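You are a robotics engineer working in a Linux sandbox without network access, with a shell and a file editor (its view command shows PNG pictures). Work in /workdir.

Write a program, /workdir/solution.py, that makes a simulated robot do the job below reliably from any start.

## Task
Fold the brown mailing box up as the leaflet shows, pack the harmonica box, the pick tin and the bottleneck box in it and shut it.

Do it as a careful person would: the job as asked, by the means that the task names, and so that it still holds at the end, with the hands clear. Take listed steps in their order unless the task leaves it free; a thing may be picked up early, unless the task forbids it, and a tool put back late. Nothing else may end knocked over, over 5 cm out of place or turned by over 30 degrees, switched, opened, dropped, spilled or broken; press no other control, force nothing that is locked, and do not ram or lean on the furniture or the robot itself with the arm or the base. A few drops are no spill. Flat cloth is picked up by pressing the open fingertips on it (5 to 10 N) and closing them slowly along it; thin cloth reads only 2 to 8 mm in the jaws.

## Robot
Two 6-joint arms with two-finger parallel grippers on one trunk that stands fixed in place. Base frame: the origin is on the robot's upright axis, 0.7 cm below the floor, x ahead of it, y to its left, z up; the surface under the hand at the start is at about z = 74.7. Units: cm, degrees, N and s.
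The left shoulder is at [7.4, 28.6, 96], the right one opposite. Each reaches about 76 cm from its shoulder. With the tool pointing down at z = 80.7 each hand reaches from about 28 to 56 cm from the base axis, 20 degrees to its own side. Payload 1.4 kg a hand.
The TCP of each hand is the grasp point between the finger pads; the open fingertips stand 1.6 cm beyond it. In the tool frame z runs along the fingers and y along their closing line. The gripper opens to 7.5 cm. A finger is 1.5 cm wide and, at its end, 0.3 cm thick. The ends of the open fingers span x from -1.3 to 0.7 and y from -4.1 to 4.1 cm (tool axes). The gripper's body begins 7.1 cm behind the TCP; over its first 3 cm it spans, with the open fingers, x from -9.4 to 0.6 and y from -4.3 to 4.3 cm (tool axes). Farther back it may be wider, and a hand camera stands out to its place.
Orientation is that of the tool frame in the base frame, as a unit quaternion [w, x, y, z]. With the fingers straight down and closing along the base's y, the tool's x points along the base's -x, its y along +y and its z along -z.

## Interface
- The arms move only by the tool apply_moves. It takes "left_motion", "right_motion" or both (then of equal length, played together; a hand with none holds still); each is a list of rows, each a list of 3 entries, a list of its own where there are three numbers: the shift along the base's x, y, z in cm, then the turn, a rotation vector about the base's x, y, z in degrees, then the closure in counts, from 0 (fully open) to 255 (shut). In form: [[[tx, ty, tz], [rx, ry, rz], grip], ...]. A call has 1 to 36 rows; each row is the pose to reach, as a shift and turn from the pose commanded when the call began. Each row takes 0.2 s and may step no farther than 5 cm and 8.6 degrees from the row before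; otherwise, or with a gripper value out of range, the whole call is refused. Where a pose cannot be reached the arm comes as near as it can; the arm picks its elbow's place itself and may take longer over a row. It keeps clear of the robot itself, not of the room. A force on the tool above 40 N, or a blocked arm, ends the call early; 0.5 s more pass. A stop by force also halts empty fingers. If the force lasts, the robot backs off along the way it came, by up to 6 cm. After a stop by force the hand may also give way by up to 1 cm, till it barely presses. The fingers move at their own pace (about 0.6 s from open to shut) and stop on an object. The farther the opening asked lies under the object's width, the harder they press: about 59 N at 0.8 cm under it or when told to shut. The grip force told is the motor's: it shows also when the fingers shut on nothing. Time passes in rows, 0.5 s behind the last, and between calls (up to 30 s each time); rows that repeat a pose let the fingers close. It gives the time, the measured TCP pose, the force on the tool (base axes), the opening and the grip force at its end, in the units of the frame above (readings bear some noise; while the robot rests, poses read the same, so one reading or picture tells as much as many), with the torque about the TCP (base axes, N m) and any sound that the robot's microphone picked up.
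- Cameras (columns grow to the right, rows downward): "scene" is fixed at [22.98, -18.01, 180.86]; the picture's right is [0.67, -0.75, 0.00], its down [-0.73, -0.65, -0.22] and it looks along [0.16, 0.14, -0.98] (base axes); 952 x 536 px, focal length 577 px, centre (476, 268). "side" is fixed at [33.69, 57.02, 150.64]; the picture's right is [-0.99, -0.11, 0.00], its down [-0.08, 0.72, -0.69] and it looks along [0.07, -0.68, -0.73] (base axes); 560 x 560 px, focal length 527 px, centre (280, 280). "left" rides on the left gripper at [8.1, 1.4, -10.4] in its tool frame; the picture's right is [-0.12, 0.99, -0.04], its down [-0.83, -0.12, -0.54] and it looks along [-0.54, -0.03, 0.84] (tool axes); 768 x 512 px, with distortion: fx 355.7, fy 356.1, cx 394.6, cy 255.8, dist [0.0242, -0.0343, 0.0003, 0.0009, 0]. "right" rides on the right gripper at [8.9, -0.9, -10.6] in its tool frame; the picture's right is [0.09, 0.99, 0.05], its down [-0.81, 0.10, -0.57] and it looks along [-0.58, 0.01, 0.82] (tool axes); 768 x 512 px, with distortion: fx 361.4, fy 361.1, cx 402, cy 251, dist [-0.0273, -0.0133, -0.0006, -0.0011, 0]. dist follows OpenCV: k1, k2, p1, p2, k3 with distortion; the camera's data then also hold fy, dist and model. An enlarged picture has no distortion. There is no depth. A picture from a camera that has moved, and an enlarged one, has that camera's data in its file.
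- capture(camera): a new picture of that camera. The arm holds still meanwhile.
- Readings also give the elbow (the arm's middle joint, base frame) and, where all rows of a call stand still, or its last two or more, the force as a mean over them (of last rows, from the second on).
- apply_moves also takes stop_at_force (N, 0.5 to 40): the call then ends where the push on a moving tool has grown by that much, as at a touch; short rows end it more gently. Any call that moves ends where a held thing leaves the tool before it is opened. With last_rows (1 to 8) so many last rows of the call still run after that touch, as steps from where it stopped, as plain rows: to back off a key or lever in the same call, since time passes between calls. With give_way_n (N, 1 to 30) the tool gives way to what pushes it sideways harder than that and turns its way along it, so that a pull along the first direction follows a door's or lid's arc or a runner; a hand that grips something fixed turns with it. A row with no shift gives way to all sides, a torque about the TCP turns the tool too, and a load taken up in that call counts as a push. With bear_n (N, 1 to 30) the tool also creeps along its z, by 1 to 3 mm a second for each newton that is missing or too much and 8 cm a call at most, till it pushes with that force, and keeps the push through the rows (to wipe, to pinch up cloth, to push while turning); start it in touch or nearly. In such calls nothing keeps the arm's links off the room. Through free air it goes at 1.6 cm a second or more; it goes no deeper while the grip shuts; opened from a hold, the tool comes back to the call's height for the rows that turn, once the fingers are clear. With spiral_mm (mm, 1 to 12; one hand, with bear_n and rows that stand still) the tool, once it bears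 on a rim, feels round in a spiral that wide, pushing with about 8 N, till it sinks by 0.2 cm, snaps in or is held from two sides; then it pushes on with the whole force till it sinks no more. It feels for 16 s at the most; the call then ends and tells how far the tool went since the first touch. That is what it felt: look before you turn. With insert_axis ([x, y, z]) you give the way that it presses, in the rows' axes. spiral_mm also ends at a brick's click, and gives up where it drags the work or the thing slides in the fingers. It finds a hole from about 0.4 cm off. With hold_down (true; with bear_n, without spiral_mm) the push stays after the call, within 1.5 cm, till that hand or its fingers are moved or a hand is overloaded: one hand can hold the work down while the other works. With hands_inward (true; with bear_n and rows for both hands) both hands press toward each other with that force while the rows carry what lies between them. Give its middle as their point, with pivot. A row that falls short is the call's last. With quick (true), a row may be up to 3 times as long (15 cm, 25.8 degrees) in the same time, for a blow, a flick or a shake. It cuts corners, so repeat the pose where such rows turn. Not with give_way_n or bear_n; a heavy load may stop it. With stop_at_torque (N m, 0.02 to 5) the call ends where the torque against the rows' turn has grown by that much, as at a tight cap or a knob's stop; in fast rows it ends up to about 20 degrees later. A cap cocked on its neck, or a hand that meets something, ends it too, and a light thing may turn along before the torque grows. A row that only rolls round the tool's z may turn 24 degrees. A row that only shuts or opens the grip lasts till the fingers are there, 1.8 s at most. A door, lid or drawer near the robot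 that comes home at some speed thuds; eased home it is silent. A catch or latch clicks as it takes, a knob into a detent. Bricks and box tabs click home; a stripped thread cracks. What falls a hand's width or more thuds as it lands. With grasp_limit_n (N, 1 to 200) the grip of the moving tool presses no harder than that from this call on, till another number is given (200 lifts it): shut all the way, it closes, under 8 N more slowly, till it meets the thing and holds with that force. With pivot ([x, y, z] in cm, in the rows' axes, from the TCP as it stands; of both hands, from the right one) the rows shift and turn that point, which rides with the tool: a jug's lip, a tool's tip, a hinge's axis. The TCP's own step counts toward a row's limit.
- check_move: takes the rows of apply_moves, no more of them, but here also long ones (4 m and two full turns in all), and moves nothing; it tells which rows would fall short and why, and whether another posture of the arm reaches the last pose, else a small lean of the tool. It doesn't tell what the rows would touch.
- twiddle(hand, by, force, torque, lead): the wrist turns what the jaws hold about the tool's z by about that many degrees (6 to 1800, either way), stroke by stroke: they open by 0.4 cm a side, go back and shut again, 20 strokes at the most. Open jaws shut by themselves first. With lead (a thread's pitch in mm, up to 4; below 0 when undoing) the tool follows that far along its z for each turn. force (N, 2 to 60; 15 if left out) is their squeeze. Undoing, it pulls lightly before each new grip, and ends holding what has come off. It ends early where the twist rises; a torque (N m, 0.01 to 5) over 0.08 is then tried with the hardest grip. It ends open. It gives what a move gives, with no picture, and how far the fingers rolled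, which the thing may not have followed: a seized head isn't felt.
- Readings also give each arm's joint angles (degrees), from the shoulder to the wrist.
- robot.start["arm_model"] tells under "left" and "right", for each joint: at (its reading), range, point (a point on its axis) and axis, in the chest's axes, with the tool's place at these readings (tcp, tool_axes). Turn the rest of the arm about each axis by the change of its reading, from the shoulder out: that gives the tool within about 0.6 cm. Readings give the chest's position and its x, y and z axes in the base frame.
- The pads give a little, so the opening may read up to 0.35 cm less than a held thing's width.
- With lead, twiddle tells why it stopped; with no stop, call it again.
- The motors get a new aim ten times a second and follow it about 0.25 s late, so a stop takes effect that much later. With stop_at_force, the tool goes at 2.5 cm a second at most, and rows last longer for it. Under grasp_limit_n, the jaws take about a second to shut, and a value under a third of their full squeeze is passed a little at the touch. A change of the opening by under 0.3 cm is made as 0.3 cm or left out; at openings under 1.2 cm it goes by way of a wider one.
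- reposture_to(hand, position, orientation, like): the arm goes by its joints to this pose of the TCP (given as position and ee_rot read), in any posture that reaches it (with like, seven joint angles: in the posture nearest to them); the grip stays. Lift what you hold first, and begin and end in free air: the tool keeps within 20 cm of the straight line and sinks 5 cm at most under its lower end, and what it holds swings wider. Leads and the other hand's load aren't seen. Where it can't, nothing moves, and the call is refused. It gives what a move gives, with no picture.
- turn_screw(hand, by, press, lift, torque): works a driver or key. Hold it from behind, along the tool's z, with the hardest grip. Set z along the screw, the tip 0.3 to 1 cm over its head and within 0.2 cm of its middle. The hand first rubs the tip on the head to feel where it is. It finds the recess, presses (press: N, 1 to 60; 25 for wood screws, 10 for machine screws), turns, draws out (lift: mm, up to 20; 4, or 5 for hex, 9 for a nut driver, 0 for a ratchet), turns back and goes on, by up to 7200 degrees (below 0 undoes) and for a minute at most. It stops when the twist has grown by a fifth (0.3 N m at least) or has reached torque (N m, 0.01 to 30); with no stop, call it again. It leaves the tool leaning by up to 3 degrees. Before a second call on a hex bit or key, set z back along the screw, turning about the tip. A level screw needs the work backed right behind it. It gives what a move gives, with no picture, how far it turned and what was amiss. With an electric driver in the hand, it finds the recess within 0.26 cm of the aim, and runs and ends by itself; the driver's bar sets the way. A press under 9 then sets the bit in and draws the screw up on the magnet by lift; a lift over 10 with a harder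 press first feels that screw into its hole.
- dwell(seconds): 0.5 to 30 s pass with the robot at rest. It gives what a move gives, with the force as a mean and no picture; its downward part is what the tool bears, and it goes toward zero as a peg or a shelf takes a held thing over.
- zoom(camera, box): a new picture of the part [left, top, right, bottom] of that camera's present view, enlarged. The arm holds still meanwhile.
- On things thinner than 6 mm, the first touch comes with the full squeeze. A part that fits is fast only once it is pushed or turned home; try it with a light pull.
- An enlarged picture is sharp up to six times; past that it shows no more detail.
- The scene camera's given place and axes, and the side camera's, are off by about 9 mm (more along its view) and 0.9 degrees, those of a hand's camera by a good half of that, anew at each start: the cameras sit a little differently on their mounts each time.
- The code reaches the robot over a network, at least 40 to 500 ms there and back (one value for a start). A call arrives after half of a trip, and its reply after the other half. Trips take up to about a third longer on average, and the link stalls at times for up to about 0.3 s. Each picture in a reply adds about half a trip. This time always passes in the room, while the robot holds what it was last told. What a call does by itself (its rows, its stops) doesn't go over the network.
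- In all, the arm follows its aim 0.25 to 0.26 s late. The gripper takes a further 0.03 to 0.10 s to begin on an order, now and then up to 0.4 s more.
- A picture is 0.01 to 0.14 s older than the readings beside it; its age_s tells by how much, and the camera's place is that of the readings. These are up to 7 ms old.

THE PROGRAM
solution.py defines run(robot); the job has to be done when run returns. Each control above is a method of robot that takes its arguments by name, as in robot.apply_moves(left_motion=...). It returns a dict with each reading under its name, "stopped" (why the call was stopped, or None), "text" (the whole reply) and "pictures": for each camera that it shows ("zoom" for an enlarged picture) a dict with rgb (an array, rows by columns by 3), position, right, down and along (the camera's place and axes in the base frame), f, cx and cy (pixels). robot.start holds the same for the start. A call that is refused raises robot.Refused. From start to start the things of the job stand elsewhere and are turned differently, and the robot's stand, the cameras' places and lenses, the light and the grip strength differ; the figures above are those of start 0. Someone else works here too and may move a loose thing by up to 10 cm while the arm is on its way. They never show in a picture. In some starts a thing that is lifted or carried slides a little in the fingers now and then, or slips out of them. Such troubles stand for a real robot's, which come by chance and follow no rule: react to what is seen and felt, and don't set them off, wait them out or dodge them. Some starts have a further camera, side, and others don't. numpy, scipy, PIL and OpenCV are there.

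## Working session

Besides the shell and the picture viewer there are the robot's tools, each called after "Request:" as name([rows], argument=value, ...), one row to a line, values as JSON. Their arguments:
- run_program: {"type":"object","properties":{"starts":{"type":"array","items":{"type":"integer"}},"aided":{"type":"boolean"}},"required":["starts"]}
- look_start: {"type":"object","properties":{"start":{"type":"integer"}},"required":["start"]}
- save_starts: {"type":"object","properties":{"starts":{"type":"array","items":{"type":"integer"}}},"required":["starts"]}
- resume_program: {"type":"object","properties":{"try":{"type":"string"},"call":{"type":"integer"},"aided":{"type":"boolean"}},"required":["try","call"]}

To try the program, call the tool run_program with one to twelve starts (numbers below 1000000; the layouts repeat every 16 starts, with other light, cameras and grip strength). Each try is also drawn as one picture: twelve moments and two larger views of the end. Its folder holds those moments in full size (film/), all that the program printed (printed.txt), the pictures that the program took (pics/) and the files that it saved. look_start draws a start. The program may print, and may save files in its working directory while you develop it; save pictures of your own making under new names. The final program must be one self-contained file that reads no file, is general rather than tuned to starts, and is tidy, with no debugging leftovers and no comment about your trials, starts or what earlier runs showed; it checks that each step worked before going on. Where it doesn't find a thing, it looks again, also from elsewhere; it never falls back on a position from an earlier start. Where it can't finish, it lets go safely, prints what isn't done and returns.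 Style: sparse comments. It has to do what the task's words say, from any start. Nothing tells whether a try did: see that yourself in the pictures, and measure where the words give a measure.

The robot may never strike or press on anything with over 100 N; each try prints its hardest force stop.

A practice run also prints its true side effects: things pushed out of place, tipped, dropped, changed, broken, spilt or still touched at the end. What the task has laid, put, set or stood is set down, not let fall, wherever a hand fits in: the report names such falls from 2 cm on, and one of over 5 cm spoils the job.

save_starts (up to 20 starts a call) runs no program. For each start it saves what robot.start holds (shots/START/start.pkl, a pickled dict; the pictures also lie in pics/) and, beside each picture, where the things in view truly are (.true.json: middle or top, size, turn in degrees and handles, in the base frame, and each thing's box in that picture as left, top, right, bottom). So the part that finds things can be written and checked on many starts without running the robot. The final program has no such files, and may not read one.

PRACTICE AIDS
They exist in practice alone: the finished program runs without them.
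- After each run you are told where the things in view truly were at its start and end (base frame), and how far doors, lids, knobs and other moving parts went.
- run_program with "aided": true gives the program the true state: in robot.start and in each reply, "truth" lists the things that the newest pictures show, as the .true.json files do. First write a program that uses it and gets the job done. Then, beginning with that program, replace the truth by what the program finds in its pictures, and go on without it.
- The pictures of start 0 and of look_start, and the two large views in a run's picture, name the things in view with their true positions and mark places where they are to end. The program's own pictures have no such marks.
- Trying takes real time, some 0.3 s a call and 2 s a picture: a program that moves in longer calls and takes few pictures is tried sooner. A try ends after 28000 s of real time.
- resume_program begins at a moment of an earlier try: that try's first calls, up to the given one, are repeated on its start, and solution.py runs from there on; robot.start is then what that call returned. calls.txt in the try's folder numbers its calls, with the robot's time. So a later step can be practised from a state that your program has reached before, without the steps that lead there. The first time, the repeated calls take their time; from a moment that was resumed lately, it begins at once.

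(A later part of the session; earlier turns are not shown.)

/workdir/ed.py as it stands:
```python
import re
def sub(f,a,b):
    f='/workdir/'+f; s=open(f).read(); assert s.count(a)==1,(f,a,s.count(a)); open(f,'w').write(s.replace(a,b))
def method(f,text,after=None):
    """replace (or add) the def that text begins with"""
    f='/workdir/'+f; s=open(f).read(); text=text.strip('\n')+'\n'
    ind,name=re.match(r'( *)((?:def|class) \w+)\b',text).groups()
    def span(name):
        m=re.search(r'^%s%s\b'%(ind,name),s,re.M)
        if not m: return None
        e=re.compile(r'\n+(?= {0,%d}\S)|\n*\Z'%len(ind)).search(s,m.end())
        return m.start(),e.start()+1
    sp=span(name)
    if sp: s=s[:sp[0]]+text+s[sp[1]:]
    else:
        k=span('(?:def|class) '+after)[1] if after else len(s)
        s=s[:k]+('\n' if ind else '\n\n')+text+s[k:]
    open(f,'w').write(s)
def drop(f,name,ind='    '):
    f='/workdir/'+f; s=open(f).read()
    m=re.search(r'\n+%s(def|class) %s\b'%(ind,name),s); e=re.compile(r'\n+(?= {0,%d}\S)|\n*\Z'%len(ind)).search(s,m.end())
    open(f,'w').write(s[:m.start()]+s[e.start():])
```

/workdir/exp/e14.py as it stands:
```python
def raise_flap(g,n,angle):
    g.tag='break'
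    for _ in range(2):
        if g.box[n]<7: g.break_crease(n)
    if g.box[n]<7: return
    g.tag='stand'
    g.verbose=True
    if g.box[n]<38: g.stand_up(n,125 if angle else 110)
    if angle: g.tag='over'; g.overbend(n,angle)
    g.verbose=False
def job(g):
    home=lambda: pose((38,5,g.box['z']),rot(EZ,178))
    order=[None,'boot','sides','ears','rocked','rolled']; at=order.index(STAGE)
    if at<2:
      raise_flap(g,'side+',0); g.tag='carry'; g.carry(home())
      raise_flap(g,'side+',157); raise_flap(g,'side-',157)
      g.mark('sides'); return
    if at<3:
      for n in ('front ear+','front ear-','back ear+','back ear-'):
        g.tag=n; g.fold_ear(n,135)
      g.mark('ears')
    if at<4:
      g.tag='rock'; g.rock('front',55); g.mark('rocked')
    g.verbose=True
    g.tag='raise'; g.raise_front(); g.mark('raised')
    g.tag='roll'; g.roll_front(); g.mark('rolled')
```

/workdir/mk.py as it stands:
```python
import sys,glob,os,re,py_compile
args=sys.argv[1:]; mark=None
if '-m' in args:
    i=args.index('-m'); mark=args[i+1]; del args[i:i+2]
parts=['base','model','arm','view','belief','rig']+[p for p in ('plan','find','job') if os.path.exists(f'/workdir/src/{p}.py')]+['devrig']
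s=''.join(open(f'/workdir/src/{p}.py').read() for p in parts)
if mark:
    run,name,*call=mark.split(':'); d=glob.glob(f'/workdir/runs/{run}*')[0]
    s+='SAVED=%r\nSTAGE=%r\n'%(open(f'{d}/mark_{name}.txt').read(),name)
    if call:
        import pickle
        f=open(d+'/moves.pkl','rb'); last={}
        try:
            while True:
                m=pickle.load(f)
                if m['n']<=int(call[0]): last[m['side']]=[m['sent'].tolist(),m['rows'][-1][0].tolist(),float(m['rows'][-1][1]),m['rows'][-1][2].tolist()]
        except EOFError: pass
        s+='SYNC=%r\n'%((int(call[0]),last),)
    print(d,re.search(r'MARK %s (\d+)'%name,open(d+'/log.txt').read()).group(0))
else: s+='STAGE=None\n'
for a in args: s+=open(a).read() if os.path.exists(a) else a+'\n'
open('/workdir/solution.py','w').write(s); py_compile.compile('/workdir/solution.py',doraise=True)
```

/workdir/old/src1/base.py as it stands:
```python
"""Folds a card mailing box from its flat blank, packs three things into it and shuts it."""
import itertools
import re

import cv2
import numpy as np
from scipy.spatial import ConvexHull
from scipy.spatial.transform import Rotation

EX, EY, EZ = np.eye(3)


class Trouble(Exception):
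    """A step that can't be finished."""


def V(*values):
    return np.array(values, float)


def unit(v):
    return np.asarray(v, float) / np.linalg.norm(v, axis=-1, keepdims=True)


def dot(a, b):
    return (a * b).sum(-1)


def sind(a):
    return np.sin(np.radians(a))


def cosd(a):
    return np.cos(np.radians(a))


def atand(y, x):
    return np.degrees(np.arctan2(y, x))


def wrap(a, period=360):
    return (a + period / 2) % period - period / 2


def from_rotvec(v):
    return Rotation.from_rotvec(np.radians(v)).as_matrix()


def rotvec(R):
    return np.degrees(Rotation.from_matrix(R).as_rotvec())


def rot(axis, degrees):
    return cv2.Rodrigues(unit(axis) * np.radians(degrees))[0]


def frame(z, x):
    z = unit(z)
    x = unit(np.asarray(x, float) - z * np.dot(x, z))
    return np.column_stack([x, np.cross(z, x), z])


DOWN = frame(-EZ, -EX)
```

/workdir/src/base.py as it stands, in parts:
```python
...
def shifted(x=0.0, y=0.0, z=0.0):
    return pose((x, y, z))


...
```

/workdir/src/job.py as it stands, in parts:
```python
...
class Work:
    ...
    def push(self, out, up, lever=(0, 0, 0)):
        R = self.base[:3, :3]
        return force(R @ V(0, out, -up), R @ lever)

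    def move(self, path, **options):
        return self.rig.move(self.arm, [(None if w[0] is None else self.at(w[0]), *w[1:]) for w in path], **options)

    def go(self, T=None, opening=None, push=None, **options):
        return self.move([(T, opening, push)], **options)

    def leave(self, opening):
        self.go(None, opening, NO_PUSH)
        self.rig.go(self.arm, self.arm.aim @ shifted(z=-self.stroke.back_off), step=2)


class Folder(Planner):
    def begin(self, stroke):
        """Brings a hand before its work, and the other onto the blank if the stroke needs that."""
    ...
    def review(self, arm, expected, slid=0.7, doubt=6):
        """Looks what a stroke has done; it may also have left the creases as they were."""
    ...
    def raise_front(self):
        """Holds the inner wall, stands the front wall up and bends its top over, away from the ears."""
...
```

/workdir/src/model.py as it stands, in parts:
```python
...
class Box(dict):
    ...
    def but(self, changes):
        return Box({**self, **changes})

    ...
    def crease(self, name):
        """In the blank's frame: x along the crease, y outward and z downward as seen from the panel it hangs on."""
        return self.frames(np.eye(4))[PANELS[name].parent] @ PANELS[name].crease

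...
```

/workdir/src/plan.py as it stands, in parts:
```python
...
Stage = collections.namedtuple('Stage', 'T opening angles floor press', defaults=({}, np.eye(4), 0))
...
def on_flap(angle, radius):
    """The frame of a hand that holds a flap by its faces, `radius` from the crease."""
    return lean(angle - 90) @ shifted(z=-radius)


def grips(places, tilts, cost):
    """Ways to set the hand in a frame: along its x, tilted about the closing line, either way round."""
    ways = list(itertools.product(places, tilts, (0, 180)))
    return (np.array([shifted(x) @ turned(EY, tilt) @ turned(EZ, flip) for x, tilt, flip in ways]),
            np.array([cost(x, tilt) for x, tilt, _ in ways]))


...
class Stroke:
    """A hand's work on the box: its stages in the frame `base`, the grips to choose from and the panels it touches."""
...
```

```bash
cd /workdir && ./lg | cut -c1-200
```

```text
runs/052_start7
[212] raise :   | L[-0.1 -16.8 3.2] F[-3 -1 -1] w4.5
[213] raise :  F=17 T=13 I=18 | L[-0.1 -16.4 3.6] F[1 -0 2] w0.2
[214] raise :  F=50 T=11 I=16 | L[-0.1 -12.8 6.9] F[-1 -2 0] w0.2
[215] raise :  S+=78 FE-=86 FE+=86 F=75 T=13 I=18 | L[-0.0 -8.8 8.0] F[6 -6 2] w0.2
[216] raise :  FE-=85 FE+=84 F=70 T=15 I=30 | L[-0.1 -8.9 7.7] F[1 -2 3] w0.2
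[217] raise :  FE-=82 FE+=81 F=57 I=56 | L[-0.1 -9.6 6.9] F[1 -1 3] w0.2
[218] raise :  F=47 I=68 | L[-0.2 -10.5 6.2] F[3 -2 3] w0.2
[219] raise :  F=35 I=82 | L[-0.2 -11.2 5.3] F[2 -1 3] w0.2
[220] raise :  F=33 T=10 I=71 | L[-0.1 -12.0 5.6] F[-1 3 0] w0.2
[221] raise : TILT1 F=35 T=7 I=53 | L[-0.0 -12.8 6.0] F[-3 3 -2] w0.2
[222] raise :  T=4 I=42 | L[0.1 -13.0 6.1] F[-1 -0 -0] w4.0
[223] raise :   | L[0.8 -12.8 10.1] F[-1 -1 -1] w4.0
[226] raise R sup: box 37.7 4.3 178 (-0.1 -0.1 +0.0 +0) S-=80 S+=78 FE-=82 FE+=81 BE-=80 BE+=80 F=35 T=4(40) I=42(0) 
  ADOPT ['top', 'inner']
MARK raised 227
[230] roll :   | L[1.4 -17.2 10.2] F[-1 -0 0] w0.0
[232] roll :   | L[-0.0 -16.3 6.8] F[2 -0 2] w0.0
[233] roll :  S+=77 FE-=86 FE+=85 F=75 T=9 I=61 | L[0.0 -7.0 8.5] F[2 -3 0] w0.0
[234] roll :  FE-=82 FE+=81 F=54 T=10 I=71 | L[0.2 -7.9 7.5] F[-2 1 2] w4.6
[235] roll :  F=46 T=8 I=64 | L[0.3 -9.2 6.3] F[1 -2 2] w5.7
[236] roll :  F=39 I=67 | L[0.4 -9.9 5.5] F[-0 -1 4] w5.7
[237] roll :  F=27 T=11 I=81 | L[0.4 -10.7 4.3] F[2 -6 6] w5.0
[238] roll :  F=-0 T=9 I=142 | L[0.4 -11.6 1.2] F[-4 -2 7] w2.5
[239] roll :  T=-0 I=108 | L[0.4 -13.5 3.0] F[3 -4 19] w0.3
[240] roll :  F=4 T=10 I=141 | L[0.1 -10.8 1.8] F[4 -4 5] w3.0
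[241] roll :  S+=90 FE+=60 F=5 T=4 I=78 B=-1 | L[5.1 -12.0 1.5] F[-2 -1 5] w0.0
[242] roll :  FE+=65 F=12 | L[0.1 -9.0 5.3] F[-3 2 -1] w0.0
[243] roll :   | L[1.6 -8.9 9.0] F[-1 0 -3] w0.0
   [244] scene 0.22 BAD
   [245] side 0.17 BAD
   [246] left 0.23 BAD
[246] roll R sup: box 35.6 4.0 -178 (+1.9 +0.2 +0.0 -4) S-=80?(90) S+=90? FE-=81(90) FE+=65(90) BE-=80 BE+=80? F=12(90) T=4(90) I=78(90) B=-1 
  ADOPT ['x', 'front', 'top', 'inner', 'front ear+', 'front ear-']
MARK rolled 247
```

```bash
cd /workdir && cat > tmp/e.py <<'EOF'
from ed import *
method('src/job.py','''    def raise_front(self):
        """Holds the inner wall, stands the front wall up and bends its top over, away from the ears."""
        def stage(front, roll, press=0):
            angles = {'front': front, 'top': roll - min(roll / 2, 13), 'inner': min(roll / 2, 13)}
            return Stage(inv(base) @ box.but(angles).crease('inner') @ on_flap(angles['inner'], 2.0), 0, angles, press=press)
        box, base = self.box, self.box.crease('front')
        front, roll = box['front'], box['top'] + box['inner']
        lack = max(50 - front - roll, 0)
        # Pressing down makes the lower of the two close creases give; else the tabs would end above their slots.
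        knots = np.array([(front + 0.4 * lack, roll + 0.6 * lack, 0), (70, max(roll, 22), 2), (84, max(roll, 26), 17),
                          (80, 55, 15), (58, 78, 7), (36, 100, 5), (42, 52, 0)])
        stages = [stage(*k) for a, b in zip(knots, knots[1:]) for k in np.linspace(a, b, 7)[1:]]
        start = Stage(stage(*knots[0]).T @ shifted(y=lack / 12), 5)
        work = self.begin(Stroke(base, [start] + stages[2::3], grips((-2, 0, 2), range(-30, 31, 10), lambda x, t: abs(x) / 20 + abs(t) / 60),
                                 ['inner'], 4))
        work.move([(start.T,), (stage(*knots[0]).T,)], step=1.5)
        work.go(None, 0, grasp_limit_n=60, rest=3)
        for i in range(0,36,3): work.move([(s.T, None, work.push(-0.15 * s.press, -s.press)) for s in stages[i:i+3]])
        work.leave(4)
        self.review(work.arm, {'front': 42, 'top': 48}, 1.5)
''')
EOF
PYTHONPATH=. python3 tmp/e.py; python3 mk.py -m 040:rocked exp/common.py exp/e14.py; ./py dry.py 7
```

```text
/workdir/runs/040_start7 MARK rocked 208
== 7
MARK raised t=27
MARK rolled t=57
```

Request:
resume_program(try="040_start7", call=208, aided=true)

```text
start 7: the program ran to its end; ended at 479 s after 41 calls; force stops 0; side effects: wj box lid is still touched; picture: runs/053_start7/film.png
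truly, at the start (base frame, cm): brown mailing box middle [36.7, 19.4, 73.7], turned 170.0 degrees; harmonica box middle [66.9, 11.5, 75.8], turned 157.0 degrees; brown mailing box inside top [36.7, 19.2, 73.9], turned 170.0 degrees; pick tin middle [66.4, 4.9, 75.6], turned 166.0 degrees; bottleneck box middle [61.2, -2.2, 76.0], turned 83.0 degrees; teal band t-shirt middle [32.4, -41.2, 76.7], its own corners (two of the hem, then the upper outer ends) [[24.5, -41.4, 73.7], [31.7, -40.8, 73.7], [37.0, -51.3, 73.7], [27.2, -33.4, 73.7]], the middle of its top edge [40.7, -43.8, 74.1], 20% lying open; brown mailing box right side middle [25.6, 21.2, 73.7], turned to 0.0 degrees (shut 90.0, open 0.0); brown mailing box front wall middle [38.7, 30.9, 73.7], turned to -0.0 degrees (shut 90.0, open 0.0); brown mailing box right front ear middle [27.6, 32.8, 73.7], turned to -0.0 degrees (shut 90.0, open 0.0); brown mailing box wall top middle [39.1, 33.8, 73.7], turned to -0.0 degrees (shut 90.0, open 0.0); brown mailing box inner wall middle [39.6, 36.6, 73.7], turned to 0.0 degrees (shut 90.0, open 0.0); brown mailing box back wall middle [34.7, 7.8, 73.7], turned to -0.0 degrees (shut 90.0, open 0.0); brown mailing box right back ear middle [23.7, 9.7, 73.7], turned to 0.0 degrees (shut 90.0, open 0.0); brown mailing box left side middle [47.8, 17.5, 73.7], turned to 0.0 degrees (shut 90.0, open 0.0); brown mailing box left front ear middle [49.7, 29.1, 73.7], turned to -0.0 degrees (shut 90.0, open 0.0); brown mailing box left back ear middle [45.8, 6.0, 73.7], turned to 0.0 degrees (shut 90.0, open 0.0)
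truly, at the end (base frame, cm): brown mailing box middle [35.9, 4.1, 73.7], turned -178.0 degrees; harmonica box middle [66.9, 11.5, 75.8], turned 157.0 degrees; brown mailing box inside top [35.9, 3.9, 73.9], turned -178.0 degrees; pick tin middle [66.4, 4.9, 75.6], turned 166.0 degrees; bottleneck box middle [61.2, -2.2, 76.0], turned 83.0 degrees; brown mailing box lid middle [36.8, -18.8, 73.7], turned to 0.4 degrees (shut 90.0, open 0.0); brown mailing box left lid wing middle [47.0, -18.8, 73.7], turned to 0.2 degrees (shut 90.0, open 0.0); brown mailing box inner wall middle [35.3, 19.0, 77.7], turned to 5.9 degrees (shut 90.0, open 0.0); brown mailing box left front ear middle [41.8, 13.6, 76.7], turned to 81.3 degrees (shut 90.0, open 0.0); brown mailing box right front ear middle [29.0, 13.9, 76.7], turned to 65.2 degrees (shut 90.0, open 0.0); brown mailing box front wall middle [35.5, 15.7, 74.2], turned to 10.4 degrees (shut 90.0, open 0.0); brown mailing box wall top middle [35.4, 18.3, 75.0], turned to 61.8 degrees (shut 90.0, open 0.0); brown mailing box lid flap middle [37.2, -29.6, 73.7], turned to 0.0 degrees (shut 90.0, open 0.0); brown mailing box back wall middle [36.4, -7.7, 73.7], turned to -0.5 degrees (shut 90.0, open 0.0); brown mailing box right lid wing middle [26.6, -19.6, 73.7], turned to 0.6 degrees (shut 90.0, open 0.0); brown mailing box left side middle [45.0, 4.4, 76.3], turned to 80.4 degrees (shut 90.0, open 0.0)
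truly, parts that move: brown mailing box right side turns from 90 (shut) to 0 (open) degrees: 0 at the start, 0 to 80 on the way, 80 at the end; brown mailing box front wall turns from 90 (shut) to 0 (open) degrees: -0 at the start, -0 to 57.5 on the way, 10.4 at the end; brown mailing box right front ear turns from 90 (shut) to 0 (open) degrees: -0 at the start, -0 to 81.3 on the way, 65.2 at the end; brown mailing box wall top turns from 90 (shut) to 0 (open) degrees: -0 at the start, -0 to 111.1 on the way, 61.8 at the end; brown mailing box inner wall turns from 90 (shut) to 0 (open) degrees: 0 at the start, 0 to 18 on the way, 5.9 at the end; brown mailing box back wall turns from 90 (shut) to 0 (open) degrees: -0 at the start, -0.5 to 1.1 on the way, -0.5 at the end; brown mailing box right back ear turns from 90 (shut) to 0 (open) degrees: 0 at the start, 0 to 80.1 on the way, 80.1 at the end; brown mailing box left side turns from 90 (shut) to 0 (open) degrees: 0 at the start, 0 to 80.7 on the way, 80.4 at the end
```

```bash
cd /workdir && ./lg | cut -c1-200
```

```text
runs/053_start7
[211] raise :   | L[2.1 -15.2 4.9] F[-4 -2 -4] w5.0
[212] raise :  F=31 T=9 I=9 | L[2.1 -15.0 5.1] F[-1 -1 -0] w0.2
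[213] raise :  F=44 T=12 I=13 | L[2.0 -13.1 6.7] F[-1 -2 -1] w0.2
[214] raise :  FE-=82 F=58 T=17 I=16 | L[2.0 -10.9 7.7] F[2 -4 2] w0.2
[215] raise :  F=45 T=38 I=18 | L[2.1 -10.0 7.0] F[3 -3 5] w0.2
[216] raise :  F=19 T=68 | L[2.0 -7.3 5.2] F[2 -4 4] w0.2
[217] raise :  F=10 T=89 I=17 | L[2.1 -6.2 4.3] F[4 -6 4] w0.2
[218] raise :  F=1 T=110 I=16 | L[2.1 -5.6 3.2] F[-2 -1 5] w0.2
[219] raise :  T=111 I=15 | L[2.3 -6.2 3.2] F[-3 4 4] w0.2
[220] raise : TILT1 F=9 T=107 I=14 | L[2.3 -8.0 3.8] F[4 -2 2] w0.2
[221] raise :  T=108 | L[2.3 -9.0 3.8] F[-4 7 -1] w0.2
[222] raise :  F=9 T=110 | L[2.3 -10.2 3.6] F[3 -2 2] w0.2
[223] raise :  F=21 T=83 I=10 | L[2.0 -11.6 5.2] F[-3 2 -0] w0.2
[224] raise : TILT2 T=65 I=7 B=1 | L[2.0 -12.9 6.1] F[-4 0 -1] w0.2
[225] raise :  F=18 T=62 | L[2.0 -13.0 6.1] F[-2 1 -1] w4.0
[226] raise :   | L[2.8 -12.9 9.9] F[0 0 -1] w4.0
[229] raise R sup: box 38.0 4.4 178 (-0.1 -0.0 +0.0 -0) S-=80 S+=79 FE-=81 FE+=81 BE-=80 BE+=80 F=18(29) T=62(54) I=6(0) 
  ADOPT ['front', 'top', 'inner']
MARK raised 230
[233] roll :   | L[1.5 -15.7 9.2] F[-1 0 0] w0.0
[235] roll :   | L[0.0 -15.1 5.9] F[2 -0 1] w0.0
[236] roll :   | L[0.3 -5.2 7.0] F[1 -1 0] w0.0
[237] roll :   | L[1.4 -8.8 4.8] F[-1 1 1] w5.8
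[238] roll :   | L[1.2 -8.5 3.0] F[-1 -1 2] w4.1
[239] roll :   | L[1.3 -9.5 1.5] F[-1 1 1] w2.8
[240] roll :  F=10 | L[0.5 -8.7 0.7] F[0 -0 1] w2.4
[241] roll :   | L[0.5 -9.1 0.5] F[-1 1 0] w0.0
[242] roll :   | L[0.2 -8.6 0.6] F[1 1 1] w3.0
[243] roll :  S+=80 FE+=46 F=8 | L[6.5 -12.4 1.1] F[-0 -2 2] w0.0
[244] roll :  FE+=65 F=10 | L[0.3 -8.7 5.2] F[2 -2 -1] w0.0
[245] roll :   | L[1.4 -8.8 9.1] F[-3 1 -3] w0.0
   [246] scene 0.26 BAD
   [247] side 0.25 BAD
   [248] left 0.28 BAD
[248] roll R sup: box 35.9 4.1 -178 (+2.0 +0.3 +0.0 -4) S-=80(90) S+=80?(90) FE-=81(90) FE+=65(90) BE-=80? BE+=80? F=10(90) T=62(90) I=6(90) 
  ADOPT ['x', 'front', 'top', 'inner', 'front ear+', 'side-', 'front ear-']
MARK rolled 249
```

```bash
cd /workdir && ls && wc -l src/*.py exp/*.py && cat src/base.py src/model.py
```

```text
__pycache__
dev.py
dry.py
ed.py
exp
lg
mk.py
mk.sh
mv.py
old
pics
py
runs
shots
solution.py
src
start0
tmp
tools.py
  184 src/arm.py
   91 src/base.py
   58 src/belief.py
  128 src/devlib.py
   96 src/devrig.py
  257 src/job.py
  161 src/model.py
  180 src/plan.py
  157 src/rig.py
  147 src/view.py
   47 exp/common.py
   18 exp/e1.py
   24 exp/e10.py
   20 exp/e11.py
    5 exp/e12.py
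   16 exp/e13.py
   26 exp/e14.py
   12 exp/e15.py
   25 exp/e2.py
   25 exp/e3.py
   17 exp/e4.py
   36 exp/e5.py
   19 exp/e6.py
   36 exp/e7.py
   33 exp/e8.py
   35 exp/e9.py
 1853 total
"""Folds a card mailing box from its flat blank, packs three things into it and shuts it."""
import collections
import itertools
import re

import cv2
import numpy as np
from numpy.linalg import inv, norm
from scipy.spatial.distance import cdist
from scipy.spatial.transform import Rotation

EX, EY, EZ = np.eye(3)


class Trouble(Exception):
    """A step that can't be finished."""


def V(*values):
    return np.array(values, float)


def unit(v):
    return np.asarray(v, float) / np.linalg.norm(v, axis=-1, keepdims=True)


def dot(a, b):
    return (a * b).sum(-1)


def sind(a):
    return np.sin(np.radians(a))


def cosd(a):
    return np.cos(np.radians(a))


def atand(y, x):
    return np.degrees(np.arctan2(y, x))


def wrap(a, period=360):
    return (a + period / 2) % period - period / 2


def from_rotvec(v):
    return Rotation.from_rotvec(np.radians(v)).as_matrix()


def rotvec(R):
    return np.degrees(Rotation.from_matrix(R).as_rotvec())


def rot(axis, degrees):
    return cv2.Rodrigues(unit(axis) * np.radians(degrees))[0]


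def frame(z, x):
    z = unit(z)
    x = unit(np.asarray(x, float) - z * np.dot(x, z))
    return np.column_stack([x, np.cross(z, x), z])


def pose(p=(0, 0, 0), R=np.eye(3)):
    T = np.zeros(np.shape(R)[:-2] + (4, 4))
    T[..., :3, :3], T[..., :3, 3], T[..., 3, 3] = R, p, 1
    return T


def split(T):
    return T[..., :3, 3], T[..., :3, :3]


def moved(T, points):
    return points @ np.swapaxes(T[..., :3, :3], -1, -2) + T[..., None, :3, 3]


def shifted(x=0.0, y=0.0, z=0.0):
    return pose((x, y, z))


def turned(axis, degrees):
    return pose(R=rot(axis, degrees))


def steps(first, last, step):
    return np.linspace(first, last, int(abs(last - first) / step + 1.99))


DOWN = frame(-EZ, -EX)


# ---------------------------------------------------------------- the blank
# Blank frame: origin under the middle of the floor, x across, y toward the lid, z up.

HALF_CARD = 0.15
STATE = ['x', 'y', 'z', 'yaw']


class Panel:
    def __init__(self, name, parent, hinge, outward, outline):
        self.name, self.parent = name, parent
        self.hinge = V(*hinge, HALF_CARD)
        self.axis = np.cross(V(*outward, 0), EZ)
        poly = np.array(outline, float)
        self.outline = poly if cv2.contourArea(np.float32(poly), True) > 0 else poly[::-1]
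        out, along = (poly - hinge) @ outward, (poly - hinge) @ self.axis[:2]
        self.reach = out.max()
        self.crease = pose(self.hinge + self.axis * along[out > self.reach - 0.01].mean(), frame(-EZ, -self.axis))
        hull = cv2.convexHull(np.float32(poly))[:, 0].astype(float)
        along = np.roll(hull, -1, 0) - hull
        self.normals = along[:, ::-1] * [1, -1] / np.linalg.norm(along, axis=1)[:, None]
        self.offsets = (self.normals * hull).sum(1)


def mirrored(half):
    return half + [(-x, y) for x, y in half[::-1]]


def make_panels():
    panels = [
        Panel('floor', None, (0, 0), (1, 0), mirrored([(8.65, -9.15), (8.65, 9.15)])),
        Panel('front', 'floor', (0, -9.15), (0, -1), mirrored([(8.79, -9.15), (8.79, -14.27), (8.39, -14.27)])),
        Panel('top', 'front', (0, -14.27), (0, -1), mirrored([(8.39, -14.27), (8.39, -14.92)])),
        Panel('inner', 'top', (0, -14.92), (0, -1),
              mirrored([(8.39, -14.92), (8.1, -19.8), (6.52, -19.8), (6.32, -20.1), (3.2, -20.1), (3.0, -19.8)])),
        Panel('back', 'floor', (0, 9.15), (0, 1), mirrored([(8.67, 9.15), (8.67, 14.27), (8.25, 14.27)])),
        Panel('lid', 'back', (0, 14.27), (0, 1), mirrored([(8.25, 14.27), (8.25, 31.56)])),
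        Panel('flap', 'lid', (0, 31.56), (0, 1), mirrored([(7.72, 31.56), (6.5, 35.83)]))]
    for s, tag in ((1, '+'), (-1, '-')):
        def on_side(points):
            return [(s * x, y) for x, y in points]
        panels += [
            Panel('side' + tag, 'floor', (s * 8.65, 0), (s, 0),
                  on_side([(8.65, -8.85), (13.76, -8.85), (13.76, 8.85), (8.65, 8.85)])),
            Panel('front ear' + tag, 'side' + tag, (0, -8.85), (0, -1),
                  on_side([(8.98, -8.85), (13.6, -8.85), (13.6, -12.8), (12.6, -14.77), (8.98, -14.77)])),
            Panel('back ear' + tag, 'side' + tag, (0, 8.85), (0, 1),
                  on_side([(8.98, 8.85), (13.6, 8.85), (13.6, 12.65), (12.6, 14.65), (8.98, 14.65)])),
            Panel('wing' + tag, 'lid', (s * 8.25, 0), (s, 0),
                  on_side([(8.25, 14.89), (9.05, 15.05), (9.9, 15.63), (10.78, 16.62), (11.68, 17.95),
                           (12.5, 19.57), (12.5, 29.2), (8.25, 30.94)]))]
    return {p.name: p for p in panels}


PANELS = make_panels()
NAMES = list(PANELS)
KEYS = STATE + NAMES[1:]


def lineage(name):
    return [] if name == 'floor' else [name] + lineage(PANELS[name].parent)


def make_edge_samples(spacing=0.6):
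    """Points on the panels' borders: panel, place, outward direction, and the crease they lie on (0: a cut edge)."""
    rows = []
    slots = [np.array([(a, -8.71), (a, -8.22), (a + 3.66, -8.22), (a + 3.66, -8.71)]) for a in (-6.6, 2.94)]
    for i, panel in enumerate(PANELS.values()):
        joined = [p for p in PANELS.values() if p.parent and panel.name in (p.name, p.parent)]
        for poly in [panel.outline] + (slots if i == 0 else []):
            for a, b in zip(poly, np.roll(poly, -1, 0)):
                length = np.linalg.norm(b - a)
                if length < 0.6:
                    continue
                t = (b - a) / length
                crease = [NAMES.index(p.name) for p in joined
                          if max(abs(np.cross(p.axis, V(*e, 0) - p.hinge)[2]) for e in (a, b)) < 0.02]
                n = max(1, round(length / spacing))
                rows += [(i, *(a + (b - a) * (k + 0.5) / n), t[1], -t[0], max(crease + [0])) for k in range(n)]
    rows = np.array(rows)
    flat = np.zeros((len(rows), 1))
    return (rows[:, 0].astype(int), np.hstack([rows[:, 1:3], flat + HALF_CARD]),
            np.hstack([rows[:, 3:5], flat]), rows[:, 5].astype(int))


EDGE_PANEL, EDGE_POINT, EDGE_OUT, EDGE_CREASE = make_edge_samples()
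MOVED_BY = np.array([[h in lineage(n) for h in NAMES[1:]] for n in NAMES])


class Box(dict):
    """The blank's place on the table and the angle of each crease."""

    def __init__(self, *args, **values):
        super().__init__({k: 0.0 for k in KEYS})
        self.update(*args, **values)

    def but(self, changes):
        return Box({**self, **changes})

    @property
    def T(self):
        return pose((self['x'], self['y'], self['z']), rot(EZ, self['yaw']))

    def at(self, x, y, z):
        return (self.T @ V(x, y, z, 1))[:3]

    def frames(self, T=None):
        """Where each panel's part of the flat blank has gone."""
        out = {'floor': self.T if T is None else T}
        for name in NAMES[1:]:
            panel = PANELS[name]
            turn = rot(panel.axis, self[name])
            out[name] = out[panel.parent] @ pose(panel.hinge - turn @ panel.hinge, turn)
        return out

    def crease(self, name):
        """In the blank's frame: x along the crease, y outward and z downward as seen from the panel it hangs on."""
        return self.frames(np.eye(4))[PANELS[name].parent] @ PANELS[name].crease

    def edges(self, eye):
        """The border samples that show from `eye`: index, place, direction, outward direction, face normal."""
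        frames = self.frames()
        ts, Rs = split(np.array(list(frames.values()))[EDGE_PANEL])
        P = np.einsum('nij,nj->ni', Rs, EDGE_POINT) + ts
        out = np.einsum('nij,nj->ni', Rs, EDGE_OUT)
        facing = np.sign(((eye - P) * Rs[:, :, 2]).sum(1))
        face = Rs[:, :, 2] * facing[:, None]
        bend = np.array([0.0] + [self[n] for n in NAMES[1:]])[EDGE_CREASE] * facing
        P = P + HALF_CARD * (face - out * np.tan(np.radians(np.clip(bend, 0, 130)) / 2)[:, None])
        shows = (EDGE_CREASE == 0) | (np.abs(bend) > 35)
        for i, name in enumerate(NAMES):
            t, R = split(frames[name])
            a, b = (P - t) @ R - V(0, 0, HALF_CARD), (eye - t) @ R - V(0, 0, HALF_CARD)
            for level in (HALF_CARD - 0.02, 0.02 - HALF_CARD):
                u = (level - a[:, 2]) / (b[2] - a[:, 2] + 1e-9)
                hit = a[:, :2] + u[:, None] * (b - a)[:, :2]
                inside = (hit @ PANELS[name].normals.T < PANELS[name].offsets + 0.05).all(1)
                shows &= ~(inside & (u * np.linalg.norm(b - a, axis=1) > 0.1) & (u < 1) & (EDGE_PANEL != i))
        k = np.flatnonzero(shows)
        return k, P[k], np.cross(Rs[k, :, 2], out[k]), out[k], face[k]

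    def jacobian(self, k, P):
        J = np.zeros((len(P), 3, len(KEYS)))
        J[:, :, :3] = np.eye(3)
        J[:, :, 3] = np.radians(np.cross(EZ, P - self.at(0, 0, 0)))
        frames = self.frames()
        for j, name in enumerate(NAMES[1:]):
            t, R = split(frames[name])
            m = MOVED_BY[EDGE_PANEL[k], j]
            J[m, :, 4 + j] = np.radians(np.cross(R @ PANELS[name].axis, P[m] - t - R @ PANELS[name].hinge))
        return J

    def distances(self, P, T=None):
        """About how far points are from each panel."""
        out = {}
        for name, F in self.frames(T).items():
            p = (P - F[:3, 3]) @ F[:3, :3]
            beside = np.max([p[..., 0] * a + p[..., 1] * b - c for (a, b), c in zip(PANELS[name].normals, PANELS[name].offsets)], 0)
            out[name] = np.hypot(np.maximum(beside, 0), p[..., 2] - HALF_CARD) - HALF_CARD
        return out
```

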